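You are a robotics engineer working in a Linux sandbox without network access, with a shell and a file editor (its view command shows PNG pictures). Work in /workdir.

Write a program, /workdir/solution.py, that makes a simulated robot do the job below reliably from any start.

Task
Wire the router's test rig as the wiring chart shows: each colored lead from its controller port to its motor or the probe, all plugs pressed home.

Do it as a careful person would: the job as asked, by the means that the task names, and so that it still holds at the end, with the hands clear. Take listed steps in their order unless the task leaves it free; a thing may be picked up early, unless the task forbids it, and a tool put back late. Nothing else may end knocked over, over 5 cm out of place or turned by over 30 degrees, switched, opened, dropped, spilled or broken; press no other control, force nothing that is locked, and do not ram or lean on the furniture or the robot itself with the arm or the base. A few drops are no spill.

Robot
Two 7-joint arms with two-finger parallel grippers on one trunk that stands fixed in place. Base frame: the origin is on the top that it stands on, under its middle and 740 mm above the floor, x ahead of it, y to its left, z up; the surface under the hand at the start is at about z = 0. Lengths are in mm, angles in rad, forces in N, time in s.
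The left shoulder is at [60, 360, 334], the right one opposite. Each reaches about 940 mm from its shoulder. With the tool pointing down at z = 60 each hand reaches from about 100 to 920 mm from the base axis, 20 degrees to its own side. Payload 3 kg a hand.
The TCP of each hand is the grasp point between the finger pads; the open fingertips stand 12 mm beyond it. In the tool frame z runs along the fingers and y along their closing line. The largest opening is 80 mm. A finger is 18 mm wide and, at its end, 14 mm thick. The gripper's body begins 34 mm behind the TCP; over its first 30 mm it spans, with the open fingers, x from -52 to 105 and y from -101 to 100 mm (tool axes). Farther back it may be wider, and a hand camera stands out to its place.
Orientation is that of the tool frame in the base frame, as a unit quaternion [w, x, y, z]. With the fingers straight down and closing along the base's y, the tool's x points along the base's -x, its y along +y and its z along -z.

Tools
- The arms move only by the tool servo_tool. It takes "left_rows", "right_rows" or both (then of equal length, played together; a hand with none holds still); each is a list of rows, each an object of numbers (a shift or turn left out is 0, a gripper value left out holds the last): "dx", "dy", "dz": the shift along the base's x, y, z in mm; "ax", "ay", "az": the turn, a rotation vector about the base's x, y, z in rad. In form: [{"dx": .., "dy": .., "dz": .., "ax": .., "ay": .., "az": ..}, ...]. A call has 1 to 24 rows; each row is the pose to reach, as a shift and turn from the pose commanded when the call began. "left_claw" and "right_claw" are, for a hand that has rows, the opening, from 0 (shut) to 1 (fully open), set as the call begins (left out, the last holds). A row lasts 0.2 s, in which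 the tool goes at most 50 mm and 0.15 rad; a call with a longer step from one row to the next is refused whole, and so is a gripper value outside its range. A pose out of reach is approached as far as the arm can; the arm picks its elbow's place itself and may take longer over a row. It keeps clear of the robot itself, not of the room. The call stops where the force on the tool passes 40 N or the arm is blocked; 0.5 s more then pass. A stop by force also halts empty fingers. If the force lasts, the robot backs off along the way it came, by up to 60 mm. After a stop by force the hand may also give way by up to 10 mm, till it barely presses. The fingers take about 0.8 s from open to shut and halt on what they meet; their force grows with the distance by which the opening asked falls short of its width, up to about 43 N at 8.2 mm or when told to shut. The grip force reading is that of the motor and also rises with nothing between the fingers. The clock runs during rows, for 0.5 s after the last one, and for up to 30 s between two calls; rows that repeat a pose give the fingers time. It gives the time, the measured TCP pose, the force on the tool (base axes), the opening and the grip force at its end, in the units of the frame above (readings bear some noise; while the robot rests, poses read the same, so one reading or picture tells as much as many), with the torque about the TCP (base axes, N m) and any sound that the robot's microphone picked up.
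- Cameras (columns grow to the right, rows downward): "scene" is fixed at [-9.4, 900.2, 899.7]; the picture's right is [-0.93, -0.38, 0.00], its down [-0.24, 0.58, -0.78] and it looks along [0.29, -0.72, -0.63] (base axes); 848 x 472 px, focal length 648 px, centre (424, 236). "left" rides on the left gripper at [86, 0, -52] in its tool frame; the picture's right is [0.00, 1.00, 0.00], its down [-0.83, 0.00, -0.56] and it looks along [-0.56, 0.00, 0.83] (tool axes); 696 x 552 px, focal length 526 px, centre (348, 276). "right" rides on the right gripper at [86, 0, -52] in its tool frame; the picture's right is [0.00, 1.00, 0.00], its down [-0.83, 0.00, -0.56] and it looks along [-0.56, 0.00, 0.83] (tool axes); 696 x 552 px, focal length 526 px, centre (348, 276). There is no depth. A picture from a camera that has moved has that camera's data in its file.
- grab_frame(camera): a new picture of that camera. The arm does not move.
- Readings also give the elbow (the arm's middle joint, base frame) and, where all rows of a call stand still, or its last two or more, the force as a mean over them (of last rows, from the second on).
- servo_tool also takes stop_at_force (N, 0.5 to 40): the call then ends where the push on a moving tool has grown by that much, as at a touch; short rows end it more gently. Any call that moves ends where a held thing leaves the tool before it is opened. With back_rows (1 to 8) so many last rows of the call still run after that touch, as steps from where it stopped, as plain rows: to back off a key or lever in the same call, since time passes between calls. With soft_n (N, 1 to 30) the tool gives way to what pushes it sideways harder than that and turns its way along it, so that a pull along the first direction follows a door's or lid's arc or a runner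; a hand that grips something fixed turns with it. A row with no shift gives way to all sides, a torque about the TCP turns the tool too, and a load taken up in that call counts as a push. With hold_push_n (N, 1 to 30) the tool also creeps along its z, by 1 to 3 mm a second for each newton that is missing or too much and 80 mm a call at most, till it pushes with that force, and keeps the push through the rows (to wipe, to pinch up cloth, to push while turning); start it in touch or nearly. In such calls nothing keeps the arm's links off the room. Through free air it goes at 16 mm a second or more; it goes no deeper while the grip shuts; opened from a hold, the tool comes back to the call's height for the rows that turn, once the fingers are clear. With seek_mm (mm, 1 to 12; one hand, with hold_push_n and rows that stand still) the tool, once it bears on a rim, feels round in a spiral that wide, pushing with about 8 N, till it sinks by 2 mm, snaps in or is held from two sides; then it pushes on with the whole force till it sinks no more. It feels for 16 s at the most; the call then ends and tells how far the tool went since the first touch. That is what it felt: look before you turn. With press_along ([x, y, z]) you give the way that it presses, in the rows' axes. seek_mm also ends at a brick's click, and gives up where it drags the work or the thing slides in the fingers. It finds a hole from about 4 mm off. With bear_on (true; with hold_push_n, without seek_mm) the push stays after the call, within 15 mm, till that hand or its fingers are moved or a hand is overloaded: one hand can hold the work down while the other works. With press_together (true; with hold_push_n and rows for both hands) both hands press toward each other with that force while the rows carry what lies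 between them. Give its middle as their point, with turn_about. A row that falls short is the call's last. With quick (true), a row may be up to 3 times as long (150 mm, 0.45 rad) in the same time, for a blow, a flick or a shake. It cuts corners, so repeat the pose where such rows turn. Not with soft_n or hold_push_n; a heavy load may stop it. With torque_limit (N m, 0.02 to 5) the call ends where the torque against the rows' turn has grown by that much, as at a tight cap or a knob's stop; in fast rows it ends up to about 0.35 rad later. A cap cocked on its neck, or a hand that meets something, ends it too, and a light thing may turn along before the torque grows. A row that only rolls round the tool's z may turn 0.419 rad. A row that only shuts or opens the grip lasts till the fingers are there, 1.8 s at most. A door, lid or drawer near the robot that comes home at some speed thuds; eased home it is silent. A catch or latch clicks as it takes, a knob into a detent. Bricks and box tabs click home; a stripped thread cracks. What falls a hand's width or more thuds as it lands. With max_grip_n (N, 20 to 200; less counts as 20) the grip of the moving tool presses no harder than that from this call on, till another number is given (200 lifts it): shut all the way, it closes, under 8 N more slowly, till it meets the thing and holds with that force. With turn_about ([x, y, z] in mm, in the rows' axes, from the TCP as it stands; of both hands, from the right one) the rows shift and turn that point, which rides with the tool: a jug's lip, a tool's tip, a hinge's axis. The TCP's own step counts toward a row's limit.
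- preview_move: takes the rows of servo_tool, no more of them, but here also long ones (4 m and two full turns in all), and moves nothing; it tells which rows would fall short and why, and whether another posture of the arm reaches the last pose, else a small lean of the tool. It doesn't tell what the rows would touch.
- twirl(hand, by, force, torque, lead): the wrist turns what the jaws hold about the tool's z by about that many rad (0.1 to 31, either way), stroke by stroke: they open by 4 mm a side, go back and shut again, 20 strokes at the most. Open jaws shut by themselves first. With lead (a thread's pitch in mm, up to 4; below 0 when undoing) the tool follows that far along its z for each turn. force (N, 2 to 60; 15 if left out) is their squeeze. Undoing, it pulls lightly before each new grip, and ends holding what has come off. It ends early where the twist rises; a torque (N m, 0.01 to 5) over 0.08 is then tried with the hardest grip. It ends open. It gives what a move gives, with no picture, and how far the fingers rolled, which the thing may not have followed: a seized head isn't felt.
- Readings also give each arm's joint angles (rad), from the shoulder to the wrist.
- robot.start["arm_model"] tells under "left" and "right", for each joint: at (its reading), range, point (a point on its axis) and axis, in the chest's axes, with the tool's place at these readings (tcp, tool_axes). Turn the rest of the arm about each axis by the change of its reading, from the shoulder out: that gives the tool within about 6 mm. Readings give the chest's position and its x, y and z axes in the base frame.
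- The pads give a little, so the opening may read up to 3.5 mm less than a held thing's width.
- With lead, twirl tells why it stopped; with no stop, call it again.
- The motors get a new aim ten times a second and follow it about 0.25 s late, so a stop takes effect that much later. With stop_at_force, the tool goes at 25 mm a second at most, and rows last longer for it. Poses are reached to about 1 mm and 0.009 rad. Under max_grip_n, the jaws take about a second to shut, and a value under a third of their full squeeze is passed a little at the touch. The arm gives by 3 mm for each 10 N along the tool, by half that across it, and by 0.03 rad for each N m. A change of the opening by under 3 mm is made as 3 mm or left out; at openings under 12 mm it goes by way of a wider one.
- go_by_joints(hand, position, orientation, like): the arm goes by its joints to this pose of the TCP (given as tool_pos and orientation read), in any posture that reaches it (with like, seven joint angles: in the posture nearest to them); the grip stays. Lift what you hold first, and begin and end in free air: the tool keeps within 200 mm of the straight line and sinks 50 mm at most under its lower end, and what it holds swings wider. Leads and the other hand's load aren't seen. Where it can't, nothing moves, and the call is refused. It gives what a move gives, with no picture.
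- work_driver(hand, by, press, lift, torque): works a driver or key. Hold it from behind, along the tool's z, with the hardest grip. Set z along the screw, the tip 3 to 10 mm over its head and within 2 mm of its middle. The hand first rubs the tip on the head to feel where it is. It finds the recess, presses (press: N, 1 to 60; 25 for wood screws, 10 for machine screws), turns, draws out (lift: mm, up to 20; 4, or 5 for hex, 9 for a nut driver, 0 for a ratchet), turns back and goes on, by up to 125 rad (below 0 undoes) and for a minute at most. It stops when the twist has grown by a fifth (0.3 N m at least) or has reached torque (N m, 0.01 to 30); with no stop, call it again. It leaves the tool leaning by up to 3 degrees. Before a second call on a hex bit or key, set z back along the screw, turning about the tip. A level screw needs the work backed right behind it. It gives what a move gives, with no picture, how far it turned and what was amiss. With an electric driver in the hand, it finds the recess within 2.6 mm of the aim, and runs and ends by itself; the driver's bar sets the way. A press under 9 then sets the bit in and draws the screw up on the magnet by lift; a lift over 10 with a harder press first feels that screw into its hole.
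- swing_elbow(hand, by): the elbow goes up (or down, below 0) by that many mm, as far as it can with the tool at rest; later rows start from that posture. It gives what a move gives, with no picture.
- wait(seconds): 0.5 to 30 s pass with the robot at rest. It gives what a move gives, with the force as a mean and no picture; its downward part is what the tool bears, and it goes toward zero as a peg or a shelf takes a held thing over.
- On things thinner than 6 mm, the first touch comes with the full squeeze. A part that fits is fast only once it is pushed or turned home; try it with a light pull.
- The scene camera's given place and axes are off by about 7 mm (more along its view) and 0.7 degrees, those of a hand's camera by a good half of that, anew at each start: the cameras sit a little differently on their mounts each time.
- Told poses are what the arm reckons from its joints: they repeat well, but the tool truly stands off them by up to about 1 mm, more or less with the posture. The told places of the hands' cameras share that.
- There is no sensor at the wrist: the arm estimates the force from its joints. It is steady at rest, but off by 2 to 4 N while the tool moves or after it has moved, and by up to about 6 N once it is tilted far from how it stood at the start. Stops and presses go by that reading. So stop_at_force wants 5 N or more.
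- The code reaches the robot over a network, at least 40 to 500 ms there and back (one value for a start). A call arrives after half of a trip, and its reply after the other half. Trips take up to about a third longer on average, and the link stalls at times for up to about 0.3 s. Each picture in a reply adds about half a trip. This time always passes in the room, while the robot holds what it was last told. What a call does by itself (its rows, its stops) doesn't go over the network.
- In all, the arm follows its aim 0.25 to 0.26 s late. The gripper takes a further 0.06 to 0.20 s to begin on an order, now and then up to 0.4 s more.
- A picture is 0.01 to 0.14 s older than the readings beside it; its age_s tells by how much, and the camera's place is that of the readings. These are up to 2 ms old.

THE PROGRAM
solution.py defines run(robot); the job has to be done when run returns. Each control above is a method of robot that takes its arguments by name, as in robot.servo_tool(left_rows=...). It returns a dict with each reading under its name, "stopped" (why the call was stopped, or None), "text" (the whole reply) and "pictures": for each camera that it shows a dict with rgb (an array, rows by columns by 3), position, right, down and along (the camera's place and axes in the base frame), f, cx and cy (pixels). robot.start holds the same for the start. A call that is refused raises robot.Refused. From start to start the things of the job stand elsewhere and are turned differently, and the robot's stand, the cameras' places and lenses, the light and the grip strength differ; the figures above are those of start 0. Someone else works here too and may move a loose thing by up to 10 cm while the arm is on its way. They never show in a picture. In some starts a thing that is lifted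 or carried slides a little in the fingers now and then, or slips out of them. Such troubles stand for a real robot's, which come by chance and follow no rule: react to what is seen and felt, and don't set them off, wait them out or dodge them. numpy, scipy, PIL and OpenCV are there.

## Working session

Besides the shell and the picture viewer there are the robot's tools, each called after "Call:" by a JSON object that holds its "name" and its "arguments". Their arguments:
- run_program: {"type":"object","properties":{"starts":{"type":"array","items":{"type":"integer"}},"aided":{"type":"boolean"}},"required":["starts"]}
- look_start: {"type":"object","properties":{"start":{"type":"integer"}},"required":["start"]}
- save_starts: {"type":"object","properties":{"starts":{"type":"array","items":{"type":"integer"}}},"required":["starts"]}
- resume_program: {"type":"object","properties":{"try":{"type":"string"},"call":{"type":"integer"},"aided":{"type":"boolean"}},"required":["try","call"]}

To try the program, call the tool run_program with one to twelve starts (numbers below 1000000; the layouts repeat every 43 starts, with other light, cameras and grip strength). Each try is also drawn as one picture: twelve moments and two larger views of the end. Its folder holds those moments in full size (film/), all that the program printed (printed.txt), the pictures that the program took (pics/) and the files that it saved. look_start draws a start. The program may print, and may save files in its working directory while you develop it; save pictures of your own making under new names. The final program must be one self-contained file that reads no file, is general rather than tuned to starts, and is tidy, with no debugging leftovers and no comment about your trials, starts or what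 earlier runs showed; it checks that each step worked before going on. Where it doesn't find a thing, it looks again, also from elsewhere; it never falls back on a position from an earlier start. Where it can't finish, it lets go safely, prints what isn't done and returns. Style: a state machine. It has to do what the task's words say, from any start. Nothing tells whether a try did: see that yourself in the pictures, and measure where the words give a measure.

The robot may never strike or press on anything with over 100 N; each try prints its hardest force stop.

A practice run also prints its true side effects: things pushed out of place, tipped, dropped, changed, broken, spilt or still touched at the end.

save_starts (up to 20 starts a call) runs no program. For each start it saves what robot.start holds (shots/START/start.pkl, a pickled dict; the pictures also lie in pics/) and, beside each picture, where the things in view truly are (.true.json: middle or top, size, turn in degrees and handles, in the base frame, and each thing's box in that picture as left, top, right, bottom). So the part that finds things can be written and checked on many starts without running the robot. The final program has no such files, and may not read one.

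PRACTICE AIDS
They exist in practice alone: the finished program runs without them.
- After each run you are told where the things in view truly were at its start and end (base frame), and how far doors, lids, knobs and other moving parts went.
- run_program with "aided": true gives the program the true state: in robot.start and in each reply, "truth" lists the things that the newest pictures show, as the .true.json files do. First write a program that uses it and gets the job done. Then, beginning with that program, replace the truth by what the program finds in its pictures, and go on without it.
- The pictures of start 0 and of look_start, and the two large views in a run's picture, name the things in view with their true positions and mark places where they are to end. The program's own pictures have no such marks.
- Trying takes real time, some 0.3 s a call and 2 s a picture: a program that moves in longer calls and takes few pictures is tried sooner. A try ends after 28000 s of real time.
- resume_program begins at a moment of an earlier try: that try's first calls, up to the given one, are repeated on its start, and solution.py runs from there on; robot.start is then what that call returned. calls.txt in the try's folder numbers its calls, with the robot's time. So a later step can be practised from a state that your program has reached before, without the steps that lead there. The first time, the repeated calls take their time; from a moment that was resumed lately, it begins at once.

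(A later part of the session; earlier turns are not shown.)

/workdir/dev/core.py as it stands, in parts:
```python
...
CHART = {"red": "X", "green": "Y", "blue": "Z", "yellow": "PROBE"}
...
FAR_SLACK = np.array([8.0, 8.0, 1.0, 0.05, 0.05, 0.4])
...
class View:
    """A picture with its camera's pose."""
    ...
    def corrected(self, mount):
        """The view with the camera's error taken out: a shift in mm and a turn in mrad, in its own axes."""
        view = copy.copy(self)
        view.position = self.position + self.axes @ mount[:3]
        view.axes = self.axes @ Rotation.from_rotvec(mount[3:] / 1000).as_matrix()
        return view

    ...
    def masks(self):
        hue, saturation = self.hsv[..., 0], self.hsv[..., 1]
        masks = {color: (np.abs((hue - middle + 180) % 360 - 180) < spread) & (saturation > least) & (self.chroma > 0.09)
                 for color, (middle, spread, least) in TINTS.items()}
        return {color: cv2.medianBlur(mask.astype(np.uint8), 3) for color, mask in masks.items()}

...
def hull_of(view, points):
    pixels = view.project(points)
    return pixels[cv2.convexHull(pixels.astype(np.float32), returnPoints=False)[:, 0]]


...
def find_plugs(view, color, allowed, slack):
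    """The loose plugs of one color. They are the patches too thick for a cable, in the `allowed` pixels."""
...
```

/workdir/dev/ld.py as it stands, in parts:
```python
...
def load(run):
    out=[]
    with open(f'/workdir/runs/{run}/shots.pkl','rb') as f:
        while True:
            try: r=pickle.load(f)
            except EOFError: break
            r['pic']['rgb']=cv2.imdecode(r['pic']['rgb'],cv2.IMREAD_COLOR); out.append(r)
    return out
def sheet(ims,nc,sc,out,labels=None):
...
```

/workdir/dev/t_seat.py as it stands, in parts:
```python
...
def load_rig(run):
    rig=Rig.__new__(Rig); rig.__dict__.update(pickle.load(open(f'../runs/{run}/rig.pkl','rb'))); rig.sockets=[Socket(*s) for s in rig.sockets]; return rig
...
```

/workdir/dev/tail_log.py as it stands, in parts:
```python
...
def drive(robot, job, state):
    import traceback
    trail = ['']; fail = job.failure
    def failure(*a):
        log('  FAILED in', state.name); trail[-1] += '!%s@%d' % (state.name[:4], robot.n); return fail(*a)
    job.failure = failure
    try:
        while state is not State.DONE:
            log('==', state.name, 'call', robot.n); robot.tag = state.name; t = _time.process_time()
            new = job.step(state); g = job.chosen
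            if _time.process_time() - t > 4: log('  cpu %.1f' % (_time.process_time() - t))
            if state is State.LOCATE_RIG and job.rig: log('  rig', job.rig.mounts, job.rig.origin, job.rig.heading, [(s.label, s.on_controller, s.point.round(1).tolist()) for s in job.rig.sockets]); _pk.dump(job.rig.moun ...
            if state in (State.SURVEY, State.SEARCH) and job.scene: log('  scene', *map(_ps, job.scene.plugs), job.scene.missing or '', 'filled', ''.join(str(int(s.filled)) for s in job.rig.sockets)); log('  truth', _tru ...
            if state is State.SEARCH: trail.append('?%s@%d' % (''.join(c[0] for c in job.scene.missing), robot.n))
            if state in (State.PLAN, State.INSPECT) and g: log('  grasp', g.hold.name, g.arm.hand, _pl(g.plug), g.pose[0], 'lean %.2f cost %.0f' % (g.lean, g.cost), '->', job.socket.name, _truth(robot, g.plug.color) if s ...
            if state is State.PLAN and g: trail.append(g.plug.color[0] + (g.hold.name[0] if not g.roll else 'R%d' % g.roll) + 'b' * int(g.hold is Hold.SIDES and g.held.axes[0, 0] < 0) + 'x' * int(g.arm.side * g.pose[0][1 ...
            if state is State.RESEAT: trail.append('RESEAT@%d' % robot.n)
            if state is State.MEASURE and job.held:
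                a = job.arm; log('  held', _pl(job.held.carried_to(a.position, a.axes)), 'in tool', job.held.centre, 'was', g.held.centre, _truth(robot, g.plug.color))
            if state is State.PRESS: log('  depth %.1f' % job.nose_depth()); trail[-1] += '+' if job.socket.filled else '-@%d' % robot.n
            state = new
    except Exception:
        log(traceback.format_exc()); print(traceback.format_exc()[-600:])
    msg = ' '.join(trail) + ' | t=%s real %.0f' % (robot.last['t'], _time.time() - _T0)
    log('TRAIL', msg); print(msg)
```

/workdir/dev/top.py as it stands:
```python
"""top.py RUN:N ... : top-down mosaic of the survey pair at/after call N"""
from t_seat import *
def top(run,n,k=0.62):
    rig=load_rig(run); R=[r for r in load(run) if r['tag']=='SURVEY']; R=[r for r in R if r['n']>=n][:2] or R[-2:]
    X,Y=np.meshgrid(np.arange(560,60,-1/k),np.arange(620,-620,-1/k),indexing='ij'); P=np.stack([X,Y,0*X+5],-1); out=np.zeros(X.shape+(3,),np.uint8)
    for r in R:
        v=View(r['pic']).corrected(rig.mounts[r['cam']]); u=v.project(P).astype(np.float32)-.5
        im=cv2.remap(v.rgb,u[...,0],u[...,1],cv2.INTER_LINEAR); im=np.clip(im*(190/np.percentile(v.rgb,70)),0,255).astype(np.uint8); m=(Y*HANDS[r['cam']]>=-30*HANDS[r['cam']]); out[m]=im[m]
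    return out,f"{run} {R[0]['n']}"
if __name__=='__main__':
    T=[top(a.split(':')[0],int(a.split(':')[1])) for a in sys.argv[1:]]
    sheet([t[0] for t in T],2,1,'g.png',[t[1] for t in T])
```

Call:
{"name": "run_program", "arguments": {"starts": [41,0,2,8,19,34,35,36,37,38,39,40], "aided": true}}

```text
start 41: the program ran to its end; ended at 835 s after 459 calls; force stops 0; side effects: none; picture: runs/028_start41/film.png
truly, at the start (base frame, mm): green lead middle [241.0, 87.0, 3.0]; green plug middle [234.0, 395.0, 8.0], turned 1.0 degrees; green plug middle [248.0, -221.0, 8.0], turned -179.0 degrees; yellow lead middle [395.0, 164.0, 4.0]; yellow plug middle [444.0, 467.0, 7.0], turned -12.0 degrees; yellow plug middle [365.0, -140.0, 8.0], turned -177.0 degrees; red lead middle [427.0, -110.0, 37.0]; red plug middle [620.0, -134.0, 19.0], turned 176.0 degrees; red plug middle [321.0, -331.0, 8.0], turned 173.0 degrees; blue lead middle [400.0, 35.0, 4.0]; blue plug middle [447.0, 338.0, 8.0], turned -16.0 degrees; blue plug middle [376.0, -272.0, 8.0], turned 176.0 degrees; wiring chart middle [732.0, 33.0, 133.0], turned -89.0 degrees
truly, at the end (base frame, mm): green lead middle [313.0, 256.0, 20.0]; green plug middle [458.0, 405.0, 46.0], turned -90.0 degrees; yellow lead middle [402.0, 52.0, 45.0]; red lead middle [337.0, -62.0, 21.0]; red plug middle [458.0, 148.0, 46.0], turned 91.0 degrees; red plug middle [458.0, -265.0, 46.0], turned 90.0 degrees; blue lead middle [345.0, 146.0, 19.0]; blue plug middle [458.0, 280.0, 47.0], turned -90.0 degrees
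Traceback (most recent call last):
  File "solution.py", line 1706, in drive
    if state in (State.PLAN, State.INSPECT) and g: log('  grasp', g.hold.name, g.arm.hand, _pl(g.plug), g.pose[0], 'lean %.2f cost %.0f' % (g.lean, g.cost), '->', job.socket.name, _truth(robot, g.plug.color) if state is State.INSPECT else '')
                                                                                                                                                                   ^^^^^^^^^^^^^^^
AttributeError: 'NoneType' object has no attribute 'name'

 ?r@42 rCx ?@79 rSx+ ?@110 gSbx+ ?y@148 bEx ?@178 bSbx+ ?y@216 rSx+ ?y@253 yE ?@279 gE ?@313 yS+ ?y@349 bE ?y@386 bS+ ?y@422 gS+ ?y@458 | t=834.5 real 1460

start 0: the program ran to its end; ended at 717 s after 407 calls; force stops 0; side effects: none; picture: runs/028_start0/film.png
truly, at the start (base frame, mm): green lead middle [246.0, -100.0, 3.0]; green plug middle [225.0, 205.0, 8.0], turned 5.0 degrees; yellow lead middle [260.0, -52.0, 4.0]; yellow plug middle [249.0, 248.0, 7.0], turned 14.0 degrees; red lead middle [407.0, -161.0, 4.0]; red plug middle [332.0, 123.0, 8.0], turned -3.0 degrees; red plug middle [441.0, -448.0, 8.0], turned 163.0 degrees; blue lead middle [415.0, -55.0, 3.0]; blue plug middle [454.0, 250.0, 8.0], turned -6.0 degrees; blue plug middle [387.0, -359.0, 8.0], turned -176.0 degrees; wiring chart middle [718.0, -137.0, 133.0], turned -88.0 degrees; calculator middle [680.0, 530.0, 10.0], turned -102.0 degrees
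truly, at the end (base frame, mm): green lead middle [315.0, 142.0, 20.0]; green plug middle [458.0, 305.0, 46.0], turned -90.0 degrees; green plug middle [458.0, -4.0, 46.0], turned -89.0 degrees; yellow lead middle [332.0, -106.0, 22.0]; yellow plug middle [458.0, -108.0, 46.0], turned -91.0 degrees; yellow plug middle [458.0, -240.0, 46.0], turned -90.0 degrees; red lead middle [338.0, -158.0, 19.0]; red plug middle [458.0, 48.0, 46.0], turned -89.0 degrees; red plug middle [458.0, -365.0, 47.0], turned -91.0 degrees; blue lead middle [311.0, 63.0, 18.0]; blue plug middle [458.0, 180.0, 46.0], turned -90.0 degrees; blue plug middle [458.0, -56.0, 46.0], turned -90.0 degrees
 rS+ ySbx+ gSx+ ?@114 bE ?@144 bSbx+ ?@176 bE ?@204 bSx+ ?@235 rE ?@265 rS+ ?@295 gCx ?@324 gSx+ ?@356 yCx ySbx+ | t=715.8 real 1285

start 2: the program ran to its end; ended at 533 s after 301 calls; force stops 0; side effects: none; picture: runs/028_start2/film.png
truly, at the start (base frame, mm): green lead middle [226.0, -105.0, 3.0]; green plug middle [215.0, 203.0, 8.0], turned 2.0 degrees; green plug middle [238.0, -413.0, 8.0], turned -178.0 degrees; yellow lead middle [315.0, 52.0, 3.0]; yellow plug middle [347.0, 358.0, 7.0], turned -6.0 degrees; yellow plug middle [284.0, -254.0, 7.0], turned 174.0 degrees; red lead middle [342.0, -158.0, 3.0]; red plug middle [355.0, 150.0, 8.0], turned -2.0 degrees; red plug middle [331.0, -466.0, 8.0], turned 178.0 degrees; blue lead middle [451.0, 35.0, 3.0]; blue plug middle [468.0, 342.0, 8.0], turned -3.0 degrees; blue plug middle [435.0, -273.0, 8.0], turned 177.0 degrees; wiring chart middle [725.0, -82.0, 133.0], turned -92.0 degrees
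truly, at the end (base frame, mm): green lead middle [313.0, 103.0, 21.0]; green plug middle [458.0, 255.0, 46.0], turned -90.0 degrees; green plug middle [458.0, -54.0, 47.0], turned -90.0 degrees; yellow lead middle [313.0, -182.0, 20.0]; yellow plug middle [458.0, -158.0, 46.0], turned -90.0 degrees; yellow plug middle [458.0, -290.0, 46.0], turned -90.0 degrees; red lead middle [339.0, -198.0, 20.0]; red plug middle [458.0, -2.0, 46.0], turned -89.0 degrees; red plug middle [458.0, -415.0, 47.0], turned -90.0 degrees; blue lead middle [313.0, 30.0, 18.0]; blue plug middle [458.0, 130.0, 46.0], turned -91.0 degrees; blue plug middle [458.0, -106.0, 46.0], turned -89.0 degrees
 rS+ ySbx+ bEx bSbx+ ySx+ bS+ gSbx+ gEx gSx+ rS+ | t=531.7 real 897

start 8: the program ran to its end; ended at 728 s after 372 calls; force stops 0; side effects: none; picture: runs/028_start8/film.png
truly, at the start (base frame, mm): green lead middle [220.0, -86.0, 3.0]; green plug middle [151.0, 214.0, 8.0], turned 13.0 degrees; green plug middle [289.0, -386.0, 8.0], turned -167.0 degrees; yellow lead middle [374.0, 54.0, 4.0]; yellow plug middle [428.0, 356.0, 7.0], turned -7.0 degrees; yellow plug middle [317.0, -248.0, 7.0], turned 169.0 degrees; red lead middle [405.0, 52.0, 4.0]; red plug middle [345.0, 354.0, 8.0], turned 15.0 degrees; red plug middle [450.0, -250.0, 8.0], turned -170.0 degrees; blue lead middle [393.0, -33.0, 3.0]; blue plug middle [336.0, 268.0, 8.0], turned 9.0 degrees; blue plug middle [440.0, -336.0, 8.0], turned -172.0 degrees; wiring chart middle [721.0, -45.0, 133.0], turned -94.0 degrees
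truly, at the end (base frame, mm): green lead middle [332.0, 105.0, 25.0]; green plug middle [458.0, 305.0, 46.0], turned -90.0 degrees; green plug middle [458.0, -4.0, 46.0], turned -89.0 degrees; yellow lead middle [378.0, -95.0, 20.0]; yellow plug middle [458.0, -107.0, 46.0], turned -91.0 degrees; yellow plug middle [458.0, -240.0, 46.0], turned 90.0 degrees; red lead middle [365.0, -148.0, 21.0]; red plug middle [458.0, 48.0, 46.0], turned -90.0 degrees; red plug middle [458.0, -365.0, 46.0], turned -90.0 degrees; blue lead middle [324.0, 73.0, 21.0]; blue plug middle [458.0, 180.0, 46.0], turned -91.0 degrees; blue plug middle [458.0, -56.0, 46.0], turned -90.0 degrees
 gSx+ rSbx+ bE!WITH@86 bSbx+ bEx!WITH@124 yE ySbx+ ySbx+ ?@214 bEx bSbx+ gCx gSx+ rE rS+ | t=727.0 real 1203

start 19: the program ran to its end; ended at 1540 s after 770 calls; force stops 0; side effects: none; picture: runs/028_start19/film.png
truly, at the start (base frame, mm): green lead middle [329.0, -141.0, 3.0]; green plug middle [317.0, 167.0, 8.0], turned 3.0 degrees; green plug middle [339.0, -448.0, 8.0], turned -178.0 degrees; yellow lead middle [382.0, 4.0, 4.0]; yellow plug middle [373.0, 308.0, 7.0], turned 13.0 degrees; yellow plug middle [314.0, -293.0, 8.0], turned 159.0 degrees; red lead middle [343.0, -51.0, 3.0]; red plug middle [338.0, 256.0, 8.0], turned -2.0 degrees; red plug middle [357.0, -358.0, 8.0], turned -179.0 degrees; blue lead middle [450.0, 83.0, 3.0]; blue plug middle [444.0, 391.0, 8.0], turned 1.0 degrees; blue plug middle [456.0, -225.0, 8.0], turned -179.0 degrees; wiring chart middle [722.0, 71.0, 133.0], turned -89.0 degrees
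truly, at the end (base frame, mm): green lead middle [369.0, 78.0, 28.0]; green plug middle [458.0, 304.0, 47.0], turned -89.0 degrees; green plug middle [458.0, -5.0, 46.0], turned -87.0 degrees; yellow lead middle [396.0, -135.0, 35.0]; yellow plug middle [456.0, -107.0, 45.0], turned -93.0 degrees; yellow plug middle [457.0, -240.0, 45.0], turned -92.0 degrees; red lead middle [328.0, -177.0, 9.0]; red plug middle [252.0, -229.0, 13.0], turned -38.0 degrees; red plug middle [329.0, -407.0, 8.0], turned -17.0 degrees; blue lead middle [312.0, 79.0, 15.0]; blue plug middle [458.0, 180.0, 46.0], turned -91.0 degrees; blue plug middle [458.0, -56.0, 46.0], turned -91.0 degrees
Traceback (most recent call last):
  File "solution.py", line 1706, in drive
    if state in (State.PLAN, State.INSPECT) and g: log('  grasp', g.hold.name, g.arm.hand, _pl(g.plug), g.pose[0], 'lean %.2f cost %.0f' % (g.lean, g.cost), '->', job.socket.name, _truth(robot, g.plug.color) if state is State.INSPECT else '')
                                                                                                                                                                   ^^^^^^^^^^^^^^^
AttributeError: 'NoneType' object has no attribute 'name'

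 rSbx+ ?@55 bEx bSbx+ yE ySbx+ gSbx+ gSbx+ bS+ RESEAT@250+ yS+ rCx!WITH@301 rC ?r@335 gEx ?@368 gSx-@391!PRES@399-@399 ?@421 bCx ?@452 bC gE gEx gSx!WITH@534 gE gSb!WITH@567 gEx gC!GRAS@603 gEx gSx+ bSx+ rCx gSx+ rR-1x | t=1538.7 real 2831

start 34: the program ran to its end; ended at 732 s after 434 calls; force stops 0; side effects: none; picture: runs/028_start34/film.png
truly, at the start (base frame, mm): green lead middle [208.0, 56.0, 3.0]; green plug middle [169.0, 362.0, 8.0], turned 7.0 degrees; green plug middle [247.0, -249.0, 8.0], turned -173.0 degrees; yellow lead middle [323.0, 132.0, 3.0]; yellow plug middle [373.0, 436.0, 7.0], turned -9.0 degrees; yellow plug middle [274.0, -172.0, 7.0], turned 171.0 degrees; red lead middle [397.0, -125.0, 3.0]; red plug middle [455.0, 177.0, 8.0], turned -10.0 degrees; red plug middle [341.0, -426.0, 8.0], turned 176.0 degrees; blue lead middle [390.0, -50.0, 4.0]; blue plug middle [413.0, 257.0, 8.0], turned -5.0 degrees; blue plug middle [397.0, -355.0, 8.0], turned -169.0 degrees; wiring chart middle [720.0, 54.0, 133.0], turned -93.0 degrees; insulating tape middle [690.0, -610.0, 10.0], turned -90.0 degrees
truly, at the end (base frame, mm): green lead middle [315.0, 134.0, 20.0]; green plug middle [458.0, 305.0, 47.0], turned -90.0 degrees; green plug middle [458.0, -4.0, 46.0], turned -90.0 degrees; yellow lead middle [337.0, -95.0, 24.0]; yellow plug middle [458.0, -108.0, 46.0], turned -91.0 degrees; yellow plug middle [458.0, -240.0, 46.0], turned -90.0 degrees; red lead middle [342.0, -158.0, 18.0]; red plug middle [458.0, 48.0, 46.0], turned -90.0 degrees; red plug middle [458.0, -365.0, 46.0], turned -90.0 degrees; blue lead middle [332.0, 33.0, 20.0]; blue plug middle [458.0, 180.0, 46.0], turned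 -90.0 degrees; blue plug middle [458.0, -57.0, 46.0], turned -87.0 degrees
 gSbx+ ySbx+ ySbx+ rEx rSbx+ ?@164 bEx bSbx+ rS+ bR1x bR-1x ?@304 bR-1 bR1 bSbx+ gCx gSx+ | t=731.9 real 1232

start 35: the program ran to its end; ended at 689 s after 395 calls; force stops 0; side effects: none; picture: runs/028_start35/film.png
truly, at the start (base frame, mm): green lead middle [284.0, 22.0, 4.0]; green plug middle [330.0, 326.0, 8.0], turned -8.0 degrees; green plug middle [233.0, -282.0, 8.0], turned 173.0 degrees; yellow lead middle [278.0, -47.0, 3.0]; yellow plug middle [265.0, 259.0, 7.0], turned 3.0 degrees; yellow plug middle [293.0, -354.0, 7.0], turned -177.0 degrees; red lead middle [399.0, -223.0, 3.0]; red plug middle [440.0, 82.0, 8.0], turned -5.0 degrees; red plug middle [348.0, -526.0, 8.0], turned 171.0 degrees; blue lead middle [457.0, 45.0, 3.0]; blue plug middle [468.0, 353.0, 8.0], turned -2.0 degrees; blue plug middle [447.0, -263.0, 8.0], turned 178.0 degrees; wiring chart middle [724.0, -68.0, 133.0], turned -88.0 degrees
truly, at the end (base frame, mm): green lead middle [325.0, 75.0, 17.0]; green plug middle [458.0, 255.0, 46.0], turned -89.0 degrees; green plug middle [458.0, -54.0, 46.0], turned -91.0 degrees; yellow lead middle [334.0, -157.0, 21.0]; yellow plug middle [458.0, -158.0, 46.0], turned -91.0 degrees; yellow plug middle [458.0, -290.0, 46.0], turned -90.0 degrees; red lead middle [339.0, -206.0, 18.0]; red plug middle [458.0, -2.0, 46.0], turned -89.0 degrees; red plug middle [458.0, -415.0, 46.0], turned -90.0 degrees; blue lead middle [416.0, 53.0, 16.0]; blue plug middle [458.0, 130.0, 46.0], turned 90.0 degrees; blue plug middle [458.0, -106.0, 47.0], turned -90.0 degrees
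 rE rS+ ySbx+ bEx!WITH@119 gCx gSbx+ bEx!WITH@179 gS+ bE bSx!CARR@244 bS+ ySbx+ rS+ bSe bS+ | t=688.5 real 1186

start 36: the program ran to its end; ended at 712 s after 407 calls; force stops 0; side effects: none; picture: runs/028_start36/film.png
truly, at the start (base frame, mm): green lead middle [284.0, -87.0, 3.0]; green plug middle [268.0, 221.0, 8.0], turned 3.0 degrees; green plug middle [300.0, -394.0, 8.0], turned -177.0 degrees; yellow lead middle [342.0, 91.0, 4.0]; yellow plug middle [289.0, -213.0, 8.0], turned 169.0 degrees; red lead middle [384.0, 51.0, 4.0]; red plug middle [340.0, 352.0, 8.0], turned 0.0 degrees; red plug middle [438.0, -250.0, 8.0], turned -168.0 degrees; blue lead middle [412.0, -13.0, 3.0]; blue plug middle [419.0, 294.0, 8.0], turned 1.0 degrees; blue plug middle [386.0, -318.0, 8.0], turned 176.0 degrees; wiring chart middle [719.0, -46.0, 133.0], turned -88.0 degrees
truly, at the end (base frame, mm): green lead middle [337.0, 100.0, 25.0]; green plug middle [458.0, 305.0, 46.0], turned -89.0 degrees; green plug middle [458.0, -4.0, 46.0], turned -89.0 degrees; yellow lead middle [342.0, -92.0, 35.0]; yellow plug middle [458.0, -108.0, 46.0], turned -91.0 degrees; yellow plug middle [458.0, -240.0, 46.0], turned -91.0 degrees; red lead middle [346.0, -141.0, 20.0]; red plug middle [458.0, 48.0, 46.0], turned -91.0 degrees; red plug middle [458.0, -365.0, 46.0], turned -90.0 degrees; blue lead middle [328.0, 65.0, 18.0]; blue plug middle [458.0, 180.0, 46.0], turned -90.0 degrees; blue plug middle [458.0, -57.0, 46.0], turned -89.0 degrees
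 rSbx!CARR@35 bE bSbx+ rSbx+ yE ySbx+ gE gSx+ ySbx+ bEx bSbx+ gSx+ rEx rS+ | t=711.5 real 1201

start 37: the program ran to its end; ended at 829 s after 468 calls; force stops 0; side effects: none; picture: runs/028_start37/film.png
truly, at the start (base frame, mm): green lead middle [275.0, -184.0, 3.0]; green plug middle [249.0, 123.0, 8.0], turned 5.0 degrees; green plug middle [301.0, -491.0, 8.0], turned -175.0 degrees; yellow lead middle [398.0, -109.0, 3.0]; yellow plug middle [427.0, 197.0, 7.0], turned -6.0 degrees; yellow plug middle [367.0, -414.0, 7.0], turned 174.0 degrees; red lead middle [453.0, 58.0, 3.0]; red plug middle [453.0, 366.0, 8.0], turned 0.0 degrees; red plug middle [455.0, -250.0, 8.0], turned -180.0 degrees; blue lead middle [385.0, 91.0, 3.0]; blue plug middle [391.0, 399.0, 8.0], turned -1.0 degrees; blue plug middle [369.0, -217.0, 8.0], turned 172.0 degrees; wiring chart middle [724.0, -11.0, 133.0], turned -91.0 degrees
truly, at the end (base frame, mm): green lead middle [313.0, 147.0, 19.0]; green plug middle [458.0, 304.0, 46.0], turned -88.0 degrees; green plug middle [458.0, -4.0, 46.0], turned -89.0 degrees; yellow lead middle [393.0, -157.0, 20.0]; yellow plug middle [458.0, -108.0, 46.0], turned -91.0 degrees; yellow plug middle [458.0, -240.0, 46.0], turned -90.0 degrees; red lead middle [358.0, -144.0, 22.0]; red plug middle [458.0, 48.0, 46.0], turned -90.0 degrees; red plug middle [458.0, -365.0, 47.0], turned -90.0 degrees; blue lead middle [308.0, 58.0, 22.0]; blue plug middle [458.0, 180.0, 46.0], turned -90.0 degrees; blue plug middle [458.0, -56.0, 46.0], turned -90.0 degrees
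Not done: the yellow plug may not be home in the probe.
 bE bSbx+ yEx ySbx+ rE rSbx+ yS+ gE gS+ bE gSx+ bR-1 bE bSx+ rEx RESEAT@436 RESEAT@438 RESEAT@440 rS+ | t=828.1 real 1348

start 38: the program ran to its end; ended at 580 s after 375 calls; force stops 0; side effects: none; picture: runs/028_start38/film.png
truly, at the start (base frame, mm): green lead middle [237.0, -72.0, 3.0]; green plug middle [243.0, 236.0, 8.0], turned -1.0 degrees; yellow lead middle [300.0, -18.0, 3.0]; yellow plug middle [281.0, 289.0, 7.0], turned 4.0 degrees; yellow plug middle [320.0, -325.0, 7.0], turned -176.0 degrees; red lead middle [446.0, -208.0, 3.0]; red plug middle [455.0, 100.0, 8.0], turned -2.0 degrees; red plug middle [438.0, -515.0, 8.0], turned 178.0 degrees; blue lead middle [366.0, -35.0, 3.0]; blue plug middle [336.0, 272.0, 8.0], turned 6.0 degrees; blue plug middle [397.0, -341.0, 8.0], turned -174.0 degrees; wiring chart middle [729.0, -78.0, 133.0], turned -89.0 degrees
truly, at the end (base frame, mm): green lead middle [314.0, 104.0, 20.0]; green plug middle [458.0, 255.0, 46.0], turned -90.0 degrees; green plug middle [458.0, -54.0, 46.0], turned -90.0 degrees; yellow lead middle [301.0, -218.0, 20.0]; yellow plug middle [458.0, -158.0, 46.0], turned -91.0 degrees; yellow plug middle [458.0, -290.0, 46.0], turned -90.0 degrees; red lead middle [339.0, -207.0, 19.0]; red plug middle [458.0, -2.0, 46.0], turned -89.0 degrees; red plug middle [458.0, -415.0, 46.0], turned -90.0 degrees; blue lead middle [317.0, -18.0, 19.0]; blue plug middle [458.0, 130.0, 46.0], turned -90.0 degrees; blue plug middle [458.0, -107.0, 46.0], turned -89.0 degrees
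 ?@39 ySbx+ ?@74 rE ?@105 rS+ ?@139 bEx ?@172 bSbx+ ?@207 rS+ bSbx+ gSbx+ gSbx+ yE ?@349 yS+ | t=580.0 real 1068

start 39: the program ran to its end; ended at 568 s after 346 calls; force stops 0; side effects: none; picture: runs/028_start39/film.png
truly, at the start (base frame, mm): green lead middle [200.0, -60.0, 3.0]; green plug middle [164.0, 245.0, 8.0], turned 7.0 degrees; green plug middle [237.0, -366.0, 8.0], turned -173.0 degrees; yellow lead middle [289.0, -7.0, 3.0]; yellow plug middle [255.0, 300.0, 7.0], turned 6.0 degrees; yellow plug middle [323.0, -312.0, 7.0], turned -174.0 degrees; red lead middle [358.0, -95.0, 3.0]; red plug middle [326.0, 211.0, 8.0], turned 6.0 degrees; red plug middle [391.0, -401.0, 8.0], turned -174.0 degrees; blue lead middle [372.0, 66.0, 3.0]; blue plug middle [334.0, 371.0, 8.0], turned 7.0 degrees; blue plug middle [412.0, -240.0, 8.0], turned -173.0 degrees; wiring chart middle [735.0, -40.0, 133.0], turned -90.0 degrees; calculator middle [680.0, 530.0, 10.0], turned -102.0 degrees
truly, at the end (base frame, mm): green lead middle [312.0, 147.0, 25.0]; green plug middle [458.0, 305.0, 47.0], turned -90.0 degrees; green plug middle [458.0, -4.0, 46.0], turned -90.0 degrees; yellow lead middle [306.0, -150.0, 20.0]; yellow plug middle [458.0, -108.0, 46.0], turned -91.0 degrees; yellow plug middle [458.0, -240.0, 46.0], turned -90.0 degrees; red lead middle [337.0, -156.0, 20.0]; red plug middle [458.0, 47.0, 46.0], turned -89.0 degrees; red plug middle [458.0, -364.0, 47.0], turned -91.0 degrees; blue lead middle [312.0, 62.0, 18.0]; blue plug middle [458.0, 180.0, 46.0], turned -90.0 degrees; blue plug middle [458.0, -56.0, 46.0], turned -89.0 degrees
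 rSbx+ ySbx+ bEx bSbx+ ySx+ bS+ gCx gSbx+ rE rS+ gCx gSx+ | t=568.0 real 986

start 40: the program ran to its end; ended at 618 s after 335 calls; force stops 0; side effects: none; picture: runs/028_start40/film.png
truly, at the start (base frame, mm): green lead middle [260.0, 53.0, 4.0]; green plug middle [256.0, 360.0, 8.0], turned 0.0 degrees; green plug middle [259.0, -254.0, 8.0], turned -179.0 degrees; yellow lead middle [245.0, -18.0, 3.0]; yellow plug middle [305.0, 284.0, 7.0], turned -5.0 degrees; red lead middle [347.0, -161.0, 3.0]; red plug middle [361.0, 146.0, 8.0], turned -4.0 degrees; red plug middle [338.0, -469.0, 8.0], turned 178.0 degrees; blue lead middle [361.0, 2.0, 3.0]; blue plug middle [345.0, 309.0, 8.0], turned 3.0 degrees; blue plug middle [375.0, -306.0, 8.0], turned -179.0 degrees; wiring chart middle [719.0, -75.0, 133.0], turned -91.0 degrees; calculator middle [680.0, 530.0, 10.0], turned -102.0 degrees
truly, at the end (base frame, mm): green lead middle [316.0, 136.0, 20.0]; green plug middle [458.0, 305.0, 46.0], turned -89.0 degrees; green plug middle [458.0, -5.0, 46.0], turned -89.0 degrees; yellow lead middle [328.0, -106.0, 23.0]; yellow plug middle [458.0, -108.0, 46.0], turned -91.0 degrees; yellow plug middle [458.0, -240.0, 46.0], turned -90.0 degrees; red lead middle [338.0, -153.0, 19.0]; red plug middle [458.0, 47.0, 47.0], turned -88.0 degrees; red plug middle [458.0, -365.0, 46.0], turned -91.0 degrees; blue lead middle [315.0, 62.0, 18.0]; blue plug middle [458.0, 180.0, 46.0], turned -91.0 degrees; blue plug middle [458.0, -56.0, 46.0], turned -90.0 degrees
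 rS+ gSbx+ ySbx+ ?@109 bEx bSbx+ ?@167 bS+ ?@197 rS+ ?@227 gCx gSx+ yCx ySbx+ | t=617.0 real 1062
```

```bash
cd /workdir/dev; sed -i "s/if state in (State.PLAN, State.INSPECT) and g: log/if state in (State.PLAN, State.INSPECT) and g and new is not State.GIVE_UP and new is not State.SEARCH: log/; s/if state is State.PLAN and g: trail/if new is State.INSPECT: trail/; s/(g.hold.name\[0\] if not g.roll else 'R%d' % g.roll)/('HAUL' if job.planner.needs_hauling(g.plug) else g.hold.name[0] if not g.roll else 'R%d' % g.roll)/" tail_log.py; grep -c HAUL tail_log.py; cat seq.py; python3 seq.py 028_start19 0 16
```

```text
1
"""seq.py RUN [first] [count]: all survey mosaics of a run"""
from top import *
import re
run=sys.argv[1]; a=int(sys.argv[2]) if len(sys.argv)>2 else 0; c=int(sys.argv[3]) if len(sys.argv)>3 else 15
L=load(run); rig=load_rig(run); R=[r for r in L if r['tag']=='SURVEY']; k=0.42
txt=open(f'../runs/{run}/log.txt').read()
G=[(int(m.group(1)),m.group(4)[0]+m.group(2)[0]+m.group(3)[0]) for m in re.finditer(r'== PLAN call (\d+)\n(?:.*\n)*?  grasp (\w+) (\w+) (\w)',txt)]
ims=[];labs=[]
for i in range(2*a,min(len(R)-1,2*(a+c)),2):
    X,Y=np.meshgrid(np.arange(520,90,-1/k),np.arange(600,-600,-1/k),indexing='ij'); P=np.stack([X,Y,0*X+5],-1); out=np.zeros(X.shape+(3,),np.uint8)
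    for r in R[i:i+2]:
        v=View(r['pic']).corrected(rig.mounts[r['cam']]); u=v.project(P).astype(np.float32)-.5
        im=cv2.remap(v.rgb,u[...,0],u[...,1],cv2.INTER_LINEAR); im=np.clip(im*(190/np.percentile(v.rgb,70)),0,255).astype(np.uint8); m=(Y*HANDS[r['cam']]>=-30*HANDS[r['cam']]); out[m]=im[m]
    nxt=R[i+2]['n'] if i+2<len(R) else 9999
    ims.append(out); labs.append(f"{R[i]['n']} "+' '.join(g for n,g in G if R[i]['n']<n<nxt))
sheet(ims,3,1,'g.png',labs)
```

View /workdir/dev/g.png

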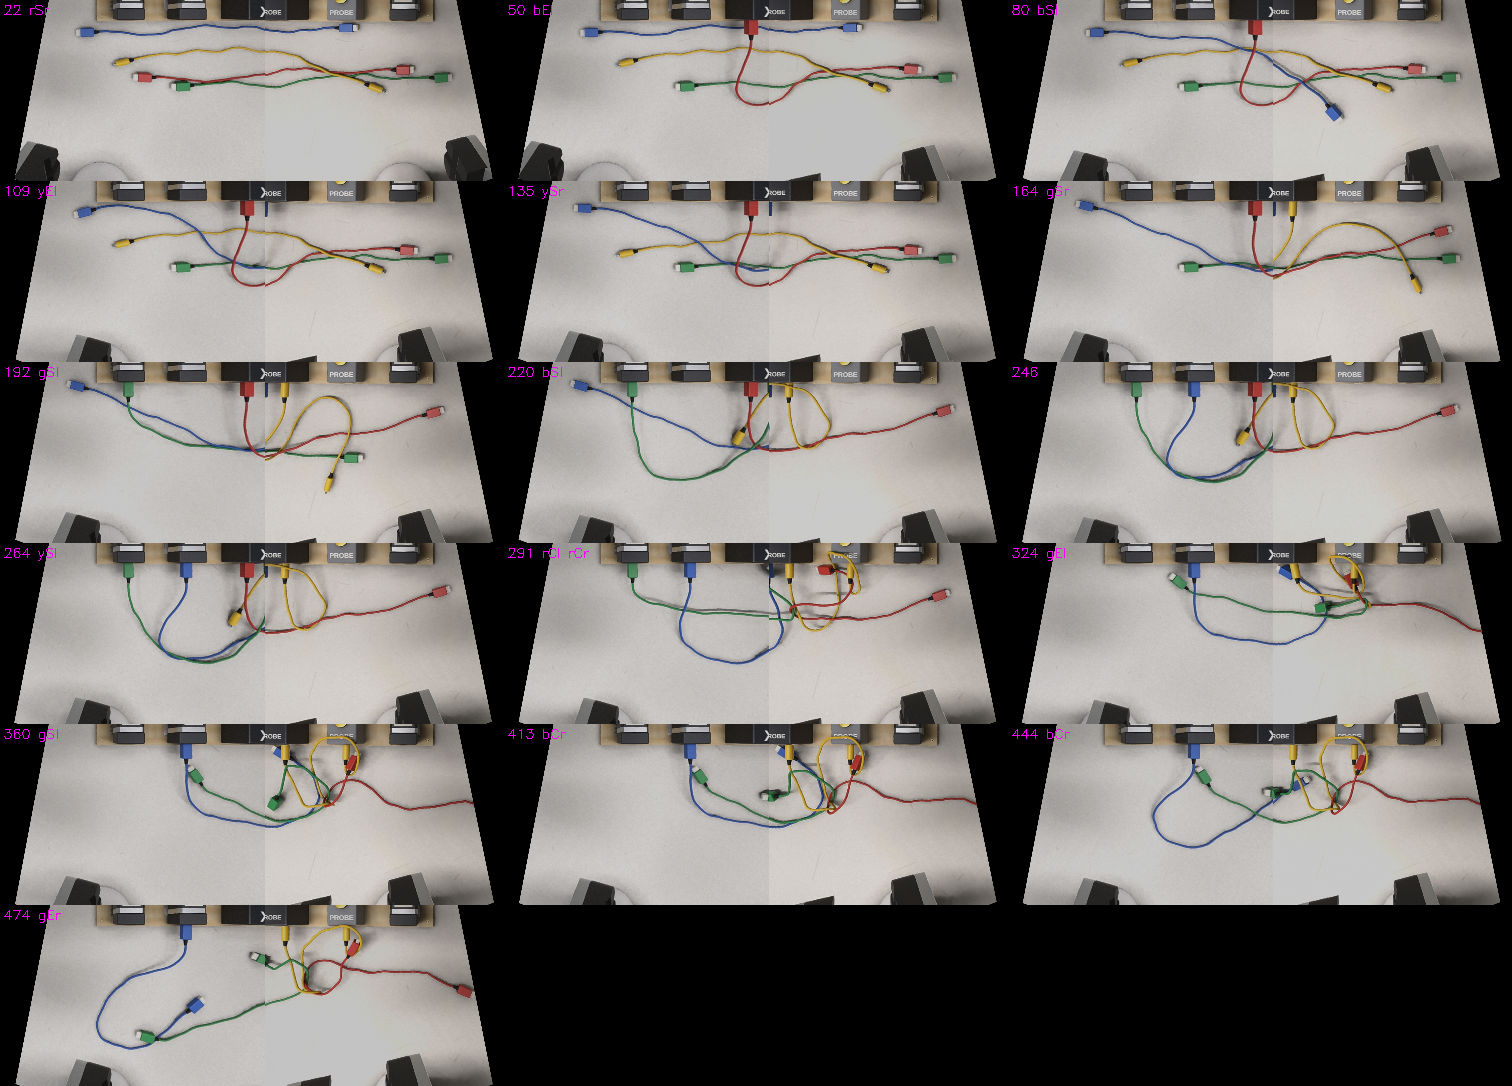

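```bash
cd /workdir/runs; for r in 02[4568]_start*; do t=$(tail -1 $r/log.txt); echo $r $(echo "$t" | grep -o '+' | wc -l) pops $(grep -c "pop" $r/log.txt) rounds $(grep -c '== PLAN' $r/log.txt); done | column -c 200; cd ../dev; python3 seq.py 028_start41 0 15
```

```text
bash: column: command not found
```

View /workdir/dev/g.png

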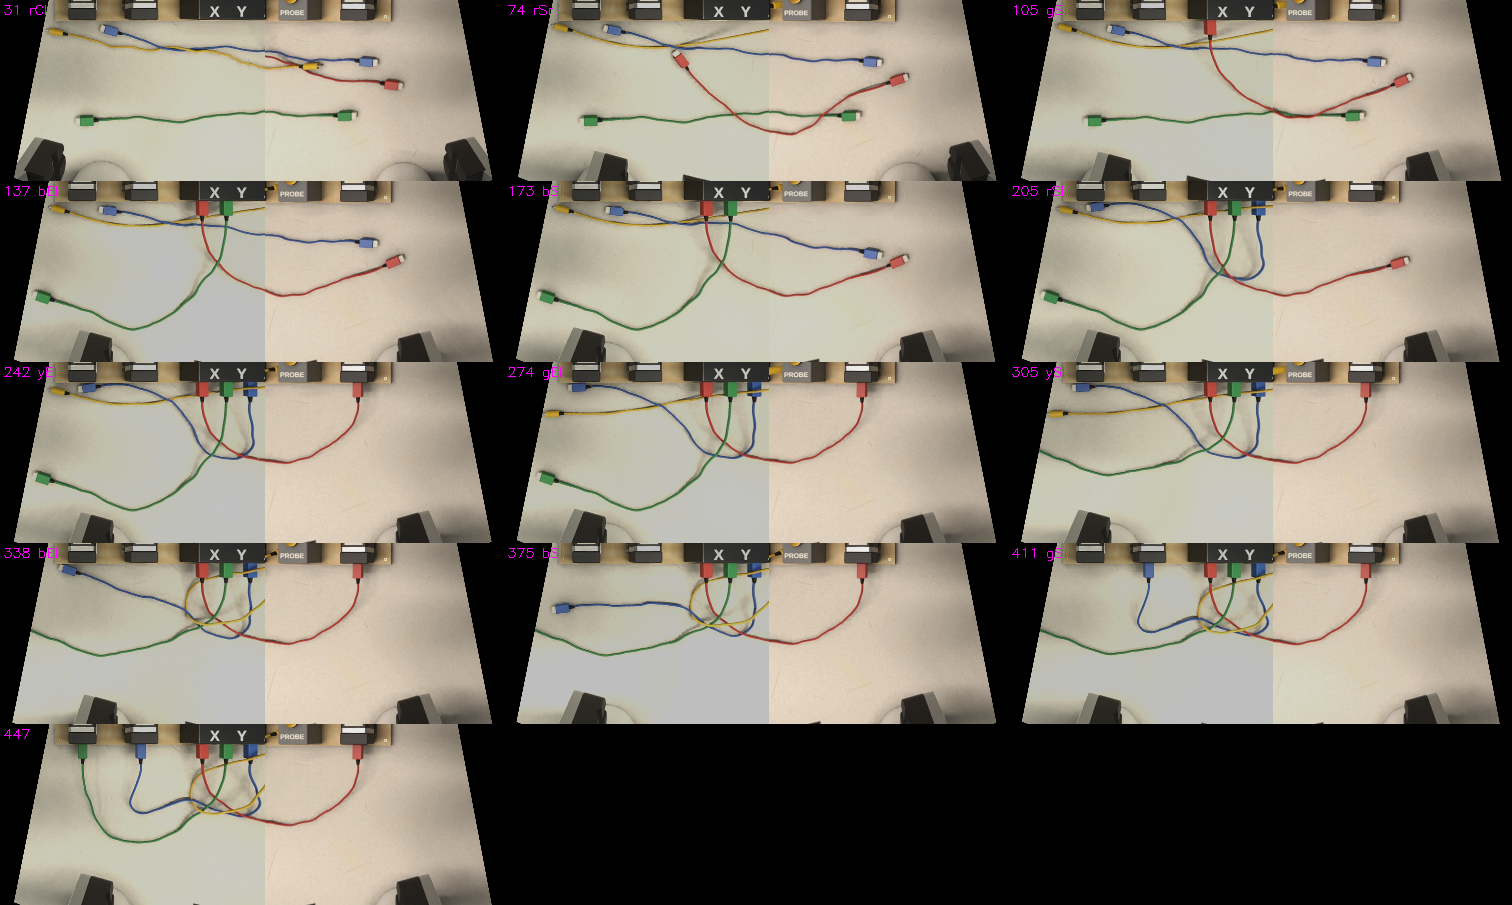

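```bash
cd /workdir/runs; for r in 02[4568]_start*; do t=$(tail -1 $r/log.txt); echo -n "${r/_start/:} +$(echo "$t" | grep -o '+' | wc -l) p$(grep -c "pop" $r/log.txt) r$(grep -c '== PLAN' $r/log.txt) | "; done; echo; cd ../dev; cat > t_cross.py <<'EOF'
from t_plan import *
import glob
def crossings(view, color, allowed):
    own = view.masks[color] & allowed
    count, pieces, stats, _ = cv2.connectedComponentsWithStats(own)
    pieces = np.where(stats[pieces, cv2.CC_STAT_AREA] > 25, pieces, 0).astype(np.uint16)
    R=int(sys.argv[1]); disk = cv2.getStructuringElement(cv2.MORPH_ELLIPSE, (2*R+1, 2*R+1))
    between = cv2.dilate(pieces, disk) > cv2.erode(pieces - 1, disk).astype(int) + 1
    out=[]
    for other in CHART:
        if other != color:
            n, _, st, mid = cv2.connectedComponentsWithStats(between.astype(np.uint8) & view.masks[other])
            out += [(other, m) for m, s in zip(mid[1:], st[1:]) if s[4]>3]
    return out
ims=[];labs=[]
for a in sys.argv[2:]:
    run,n=a.split(':'); rig=load_rig(run); R=[r for r in load(run) if r['tag']=='SURVEY' and r['n']>=int(n)][:2]
    for r in R:
        v=View(r['pic']).corrected(rig.mounts[r['cam']]); im=np.clip(v.rgb*(190/np.percentile(v.rgb,70)),0,255).astype(np.uint8).copy()
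        allowed=np.ones_like(v.any_color)
        for c in CHART:
            for p in find_plugs(v,c,allowed,FAR_SLACK):
                allowed[cv2.fillConvexPoly(np.zeros_like(allowed), hull_of(v, p.centre + 1.2 * (p.body - p.centre)).astype(np.int32), 1)&v.masks[c]>0]=0
        for c in CHART:
            for o,m in crossings(v,c,allowed):
                cv2.circle(im,tuple(m.astype(int).tolist()),9,(0,0,0),1); cv2.putText(im,o[0]+'/'+c[0],(int(m[0])-12,int(m[1])+24),0,.5,(0,0,0),1)
        ims.append(im[60:400]); labs.append(a)
sheet(ims,2,1,'g.png',labs)
EOF
python3 t_cross.py 18 028_start19:0 028_start19:192 028_start19:264 028_start41:0
```

```text
024:1 +8 p0 r13 | 024:10 +7 p0 r25 | 024:11 +8 p0 r14 | 024:12 +7 p0 r13 | 024:13 +8 p0 r18 | 024:22 +8 p2 r24 | 024:3 +9 p1 r16 | 024:4 +8 p0 r19 | 024:5 +9 p1 r12 | 024:6 +8 p0 r16 | 024:7 +8 p1 r24 | 024:9 +8 p0 r13 | 025:10 +7 p0 r29 | 025:12 +8 p0 r15 | 025:14 +9 p0 r14 | 025:15 +8 p0 r17 | 025:16 +8 p0 r15 | 025:17 +8 p0 r11 | 025:18 +8 p0 r19 | 025:20 +8 p0 r13 | 025:21 +8 p0 r15 | 025:22 +8 p0 r20 | 025:23 +8 p0 r20 | 025:7 +8 p0 r13 | 026:10 +8 p0 r15 | 026:24 +8 p0 r13 | 026:25 +8 p0 r11 | 026:26 +8 p0 r16 | 026:27 +8 p0 r11 | 026:28 +8 p0 r13 | 026:29 +11 p0 r15 | 026:30 +8 p0 r13 | 026:31 +8 p0 r14 | 026:32 +1 p0 r1 | 026:33 +8 p0 r23 | 026:41 +7 p0 r12 | 028:0 +8 p0 r13 | 028:19 +11 p3 r29 | 028:2 +8 p0 r10 | 028:34 +8 p0 r15 | 028:35 +8 p0 r15 | 028:36 +8 p0 r14 | 028:37 +8 p0 r16 | 028:38 +8 p0 r11 | 028:39 +8 p0 r12 | 028:40 +8 p0 r11 | 028:41 +7 p0 r13 | 028:8 +8 p0 r14 | 
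```

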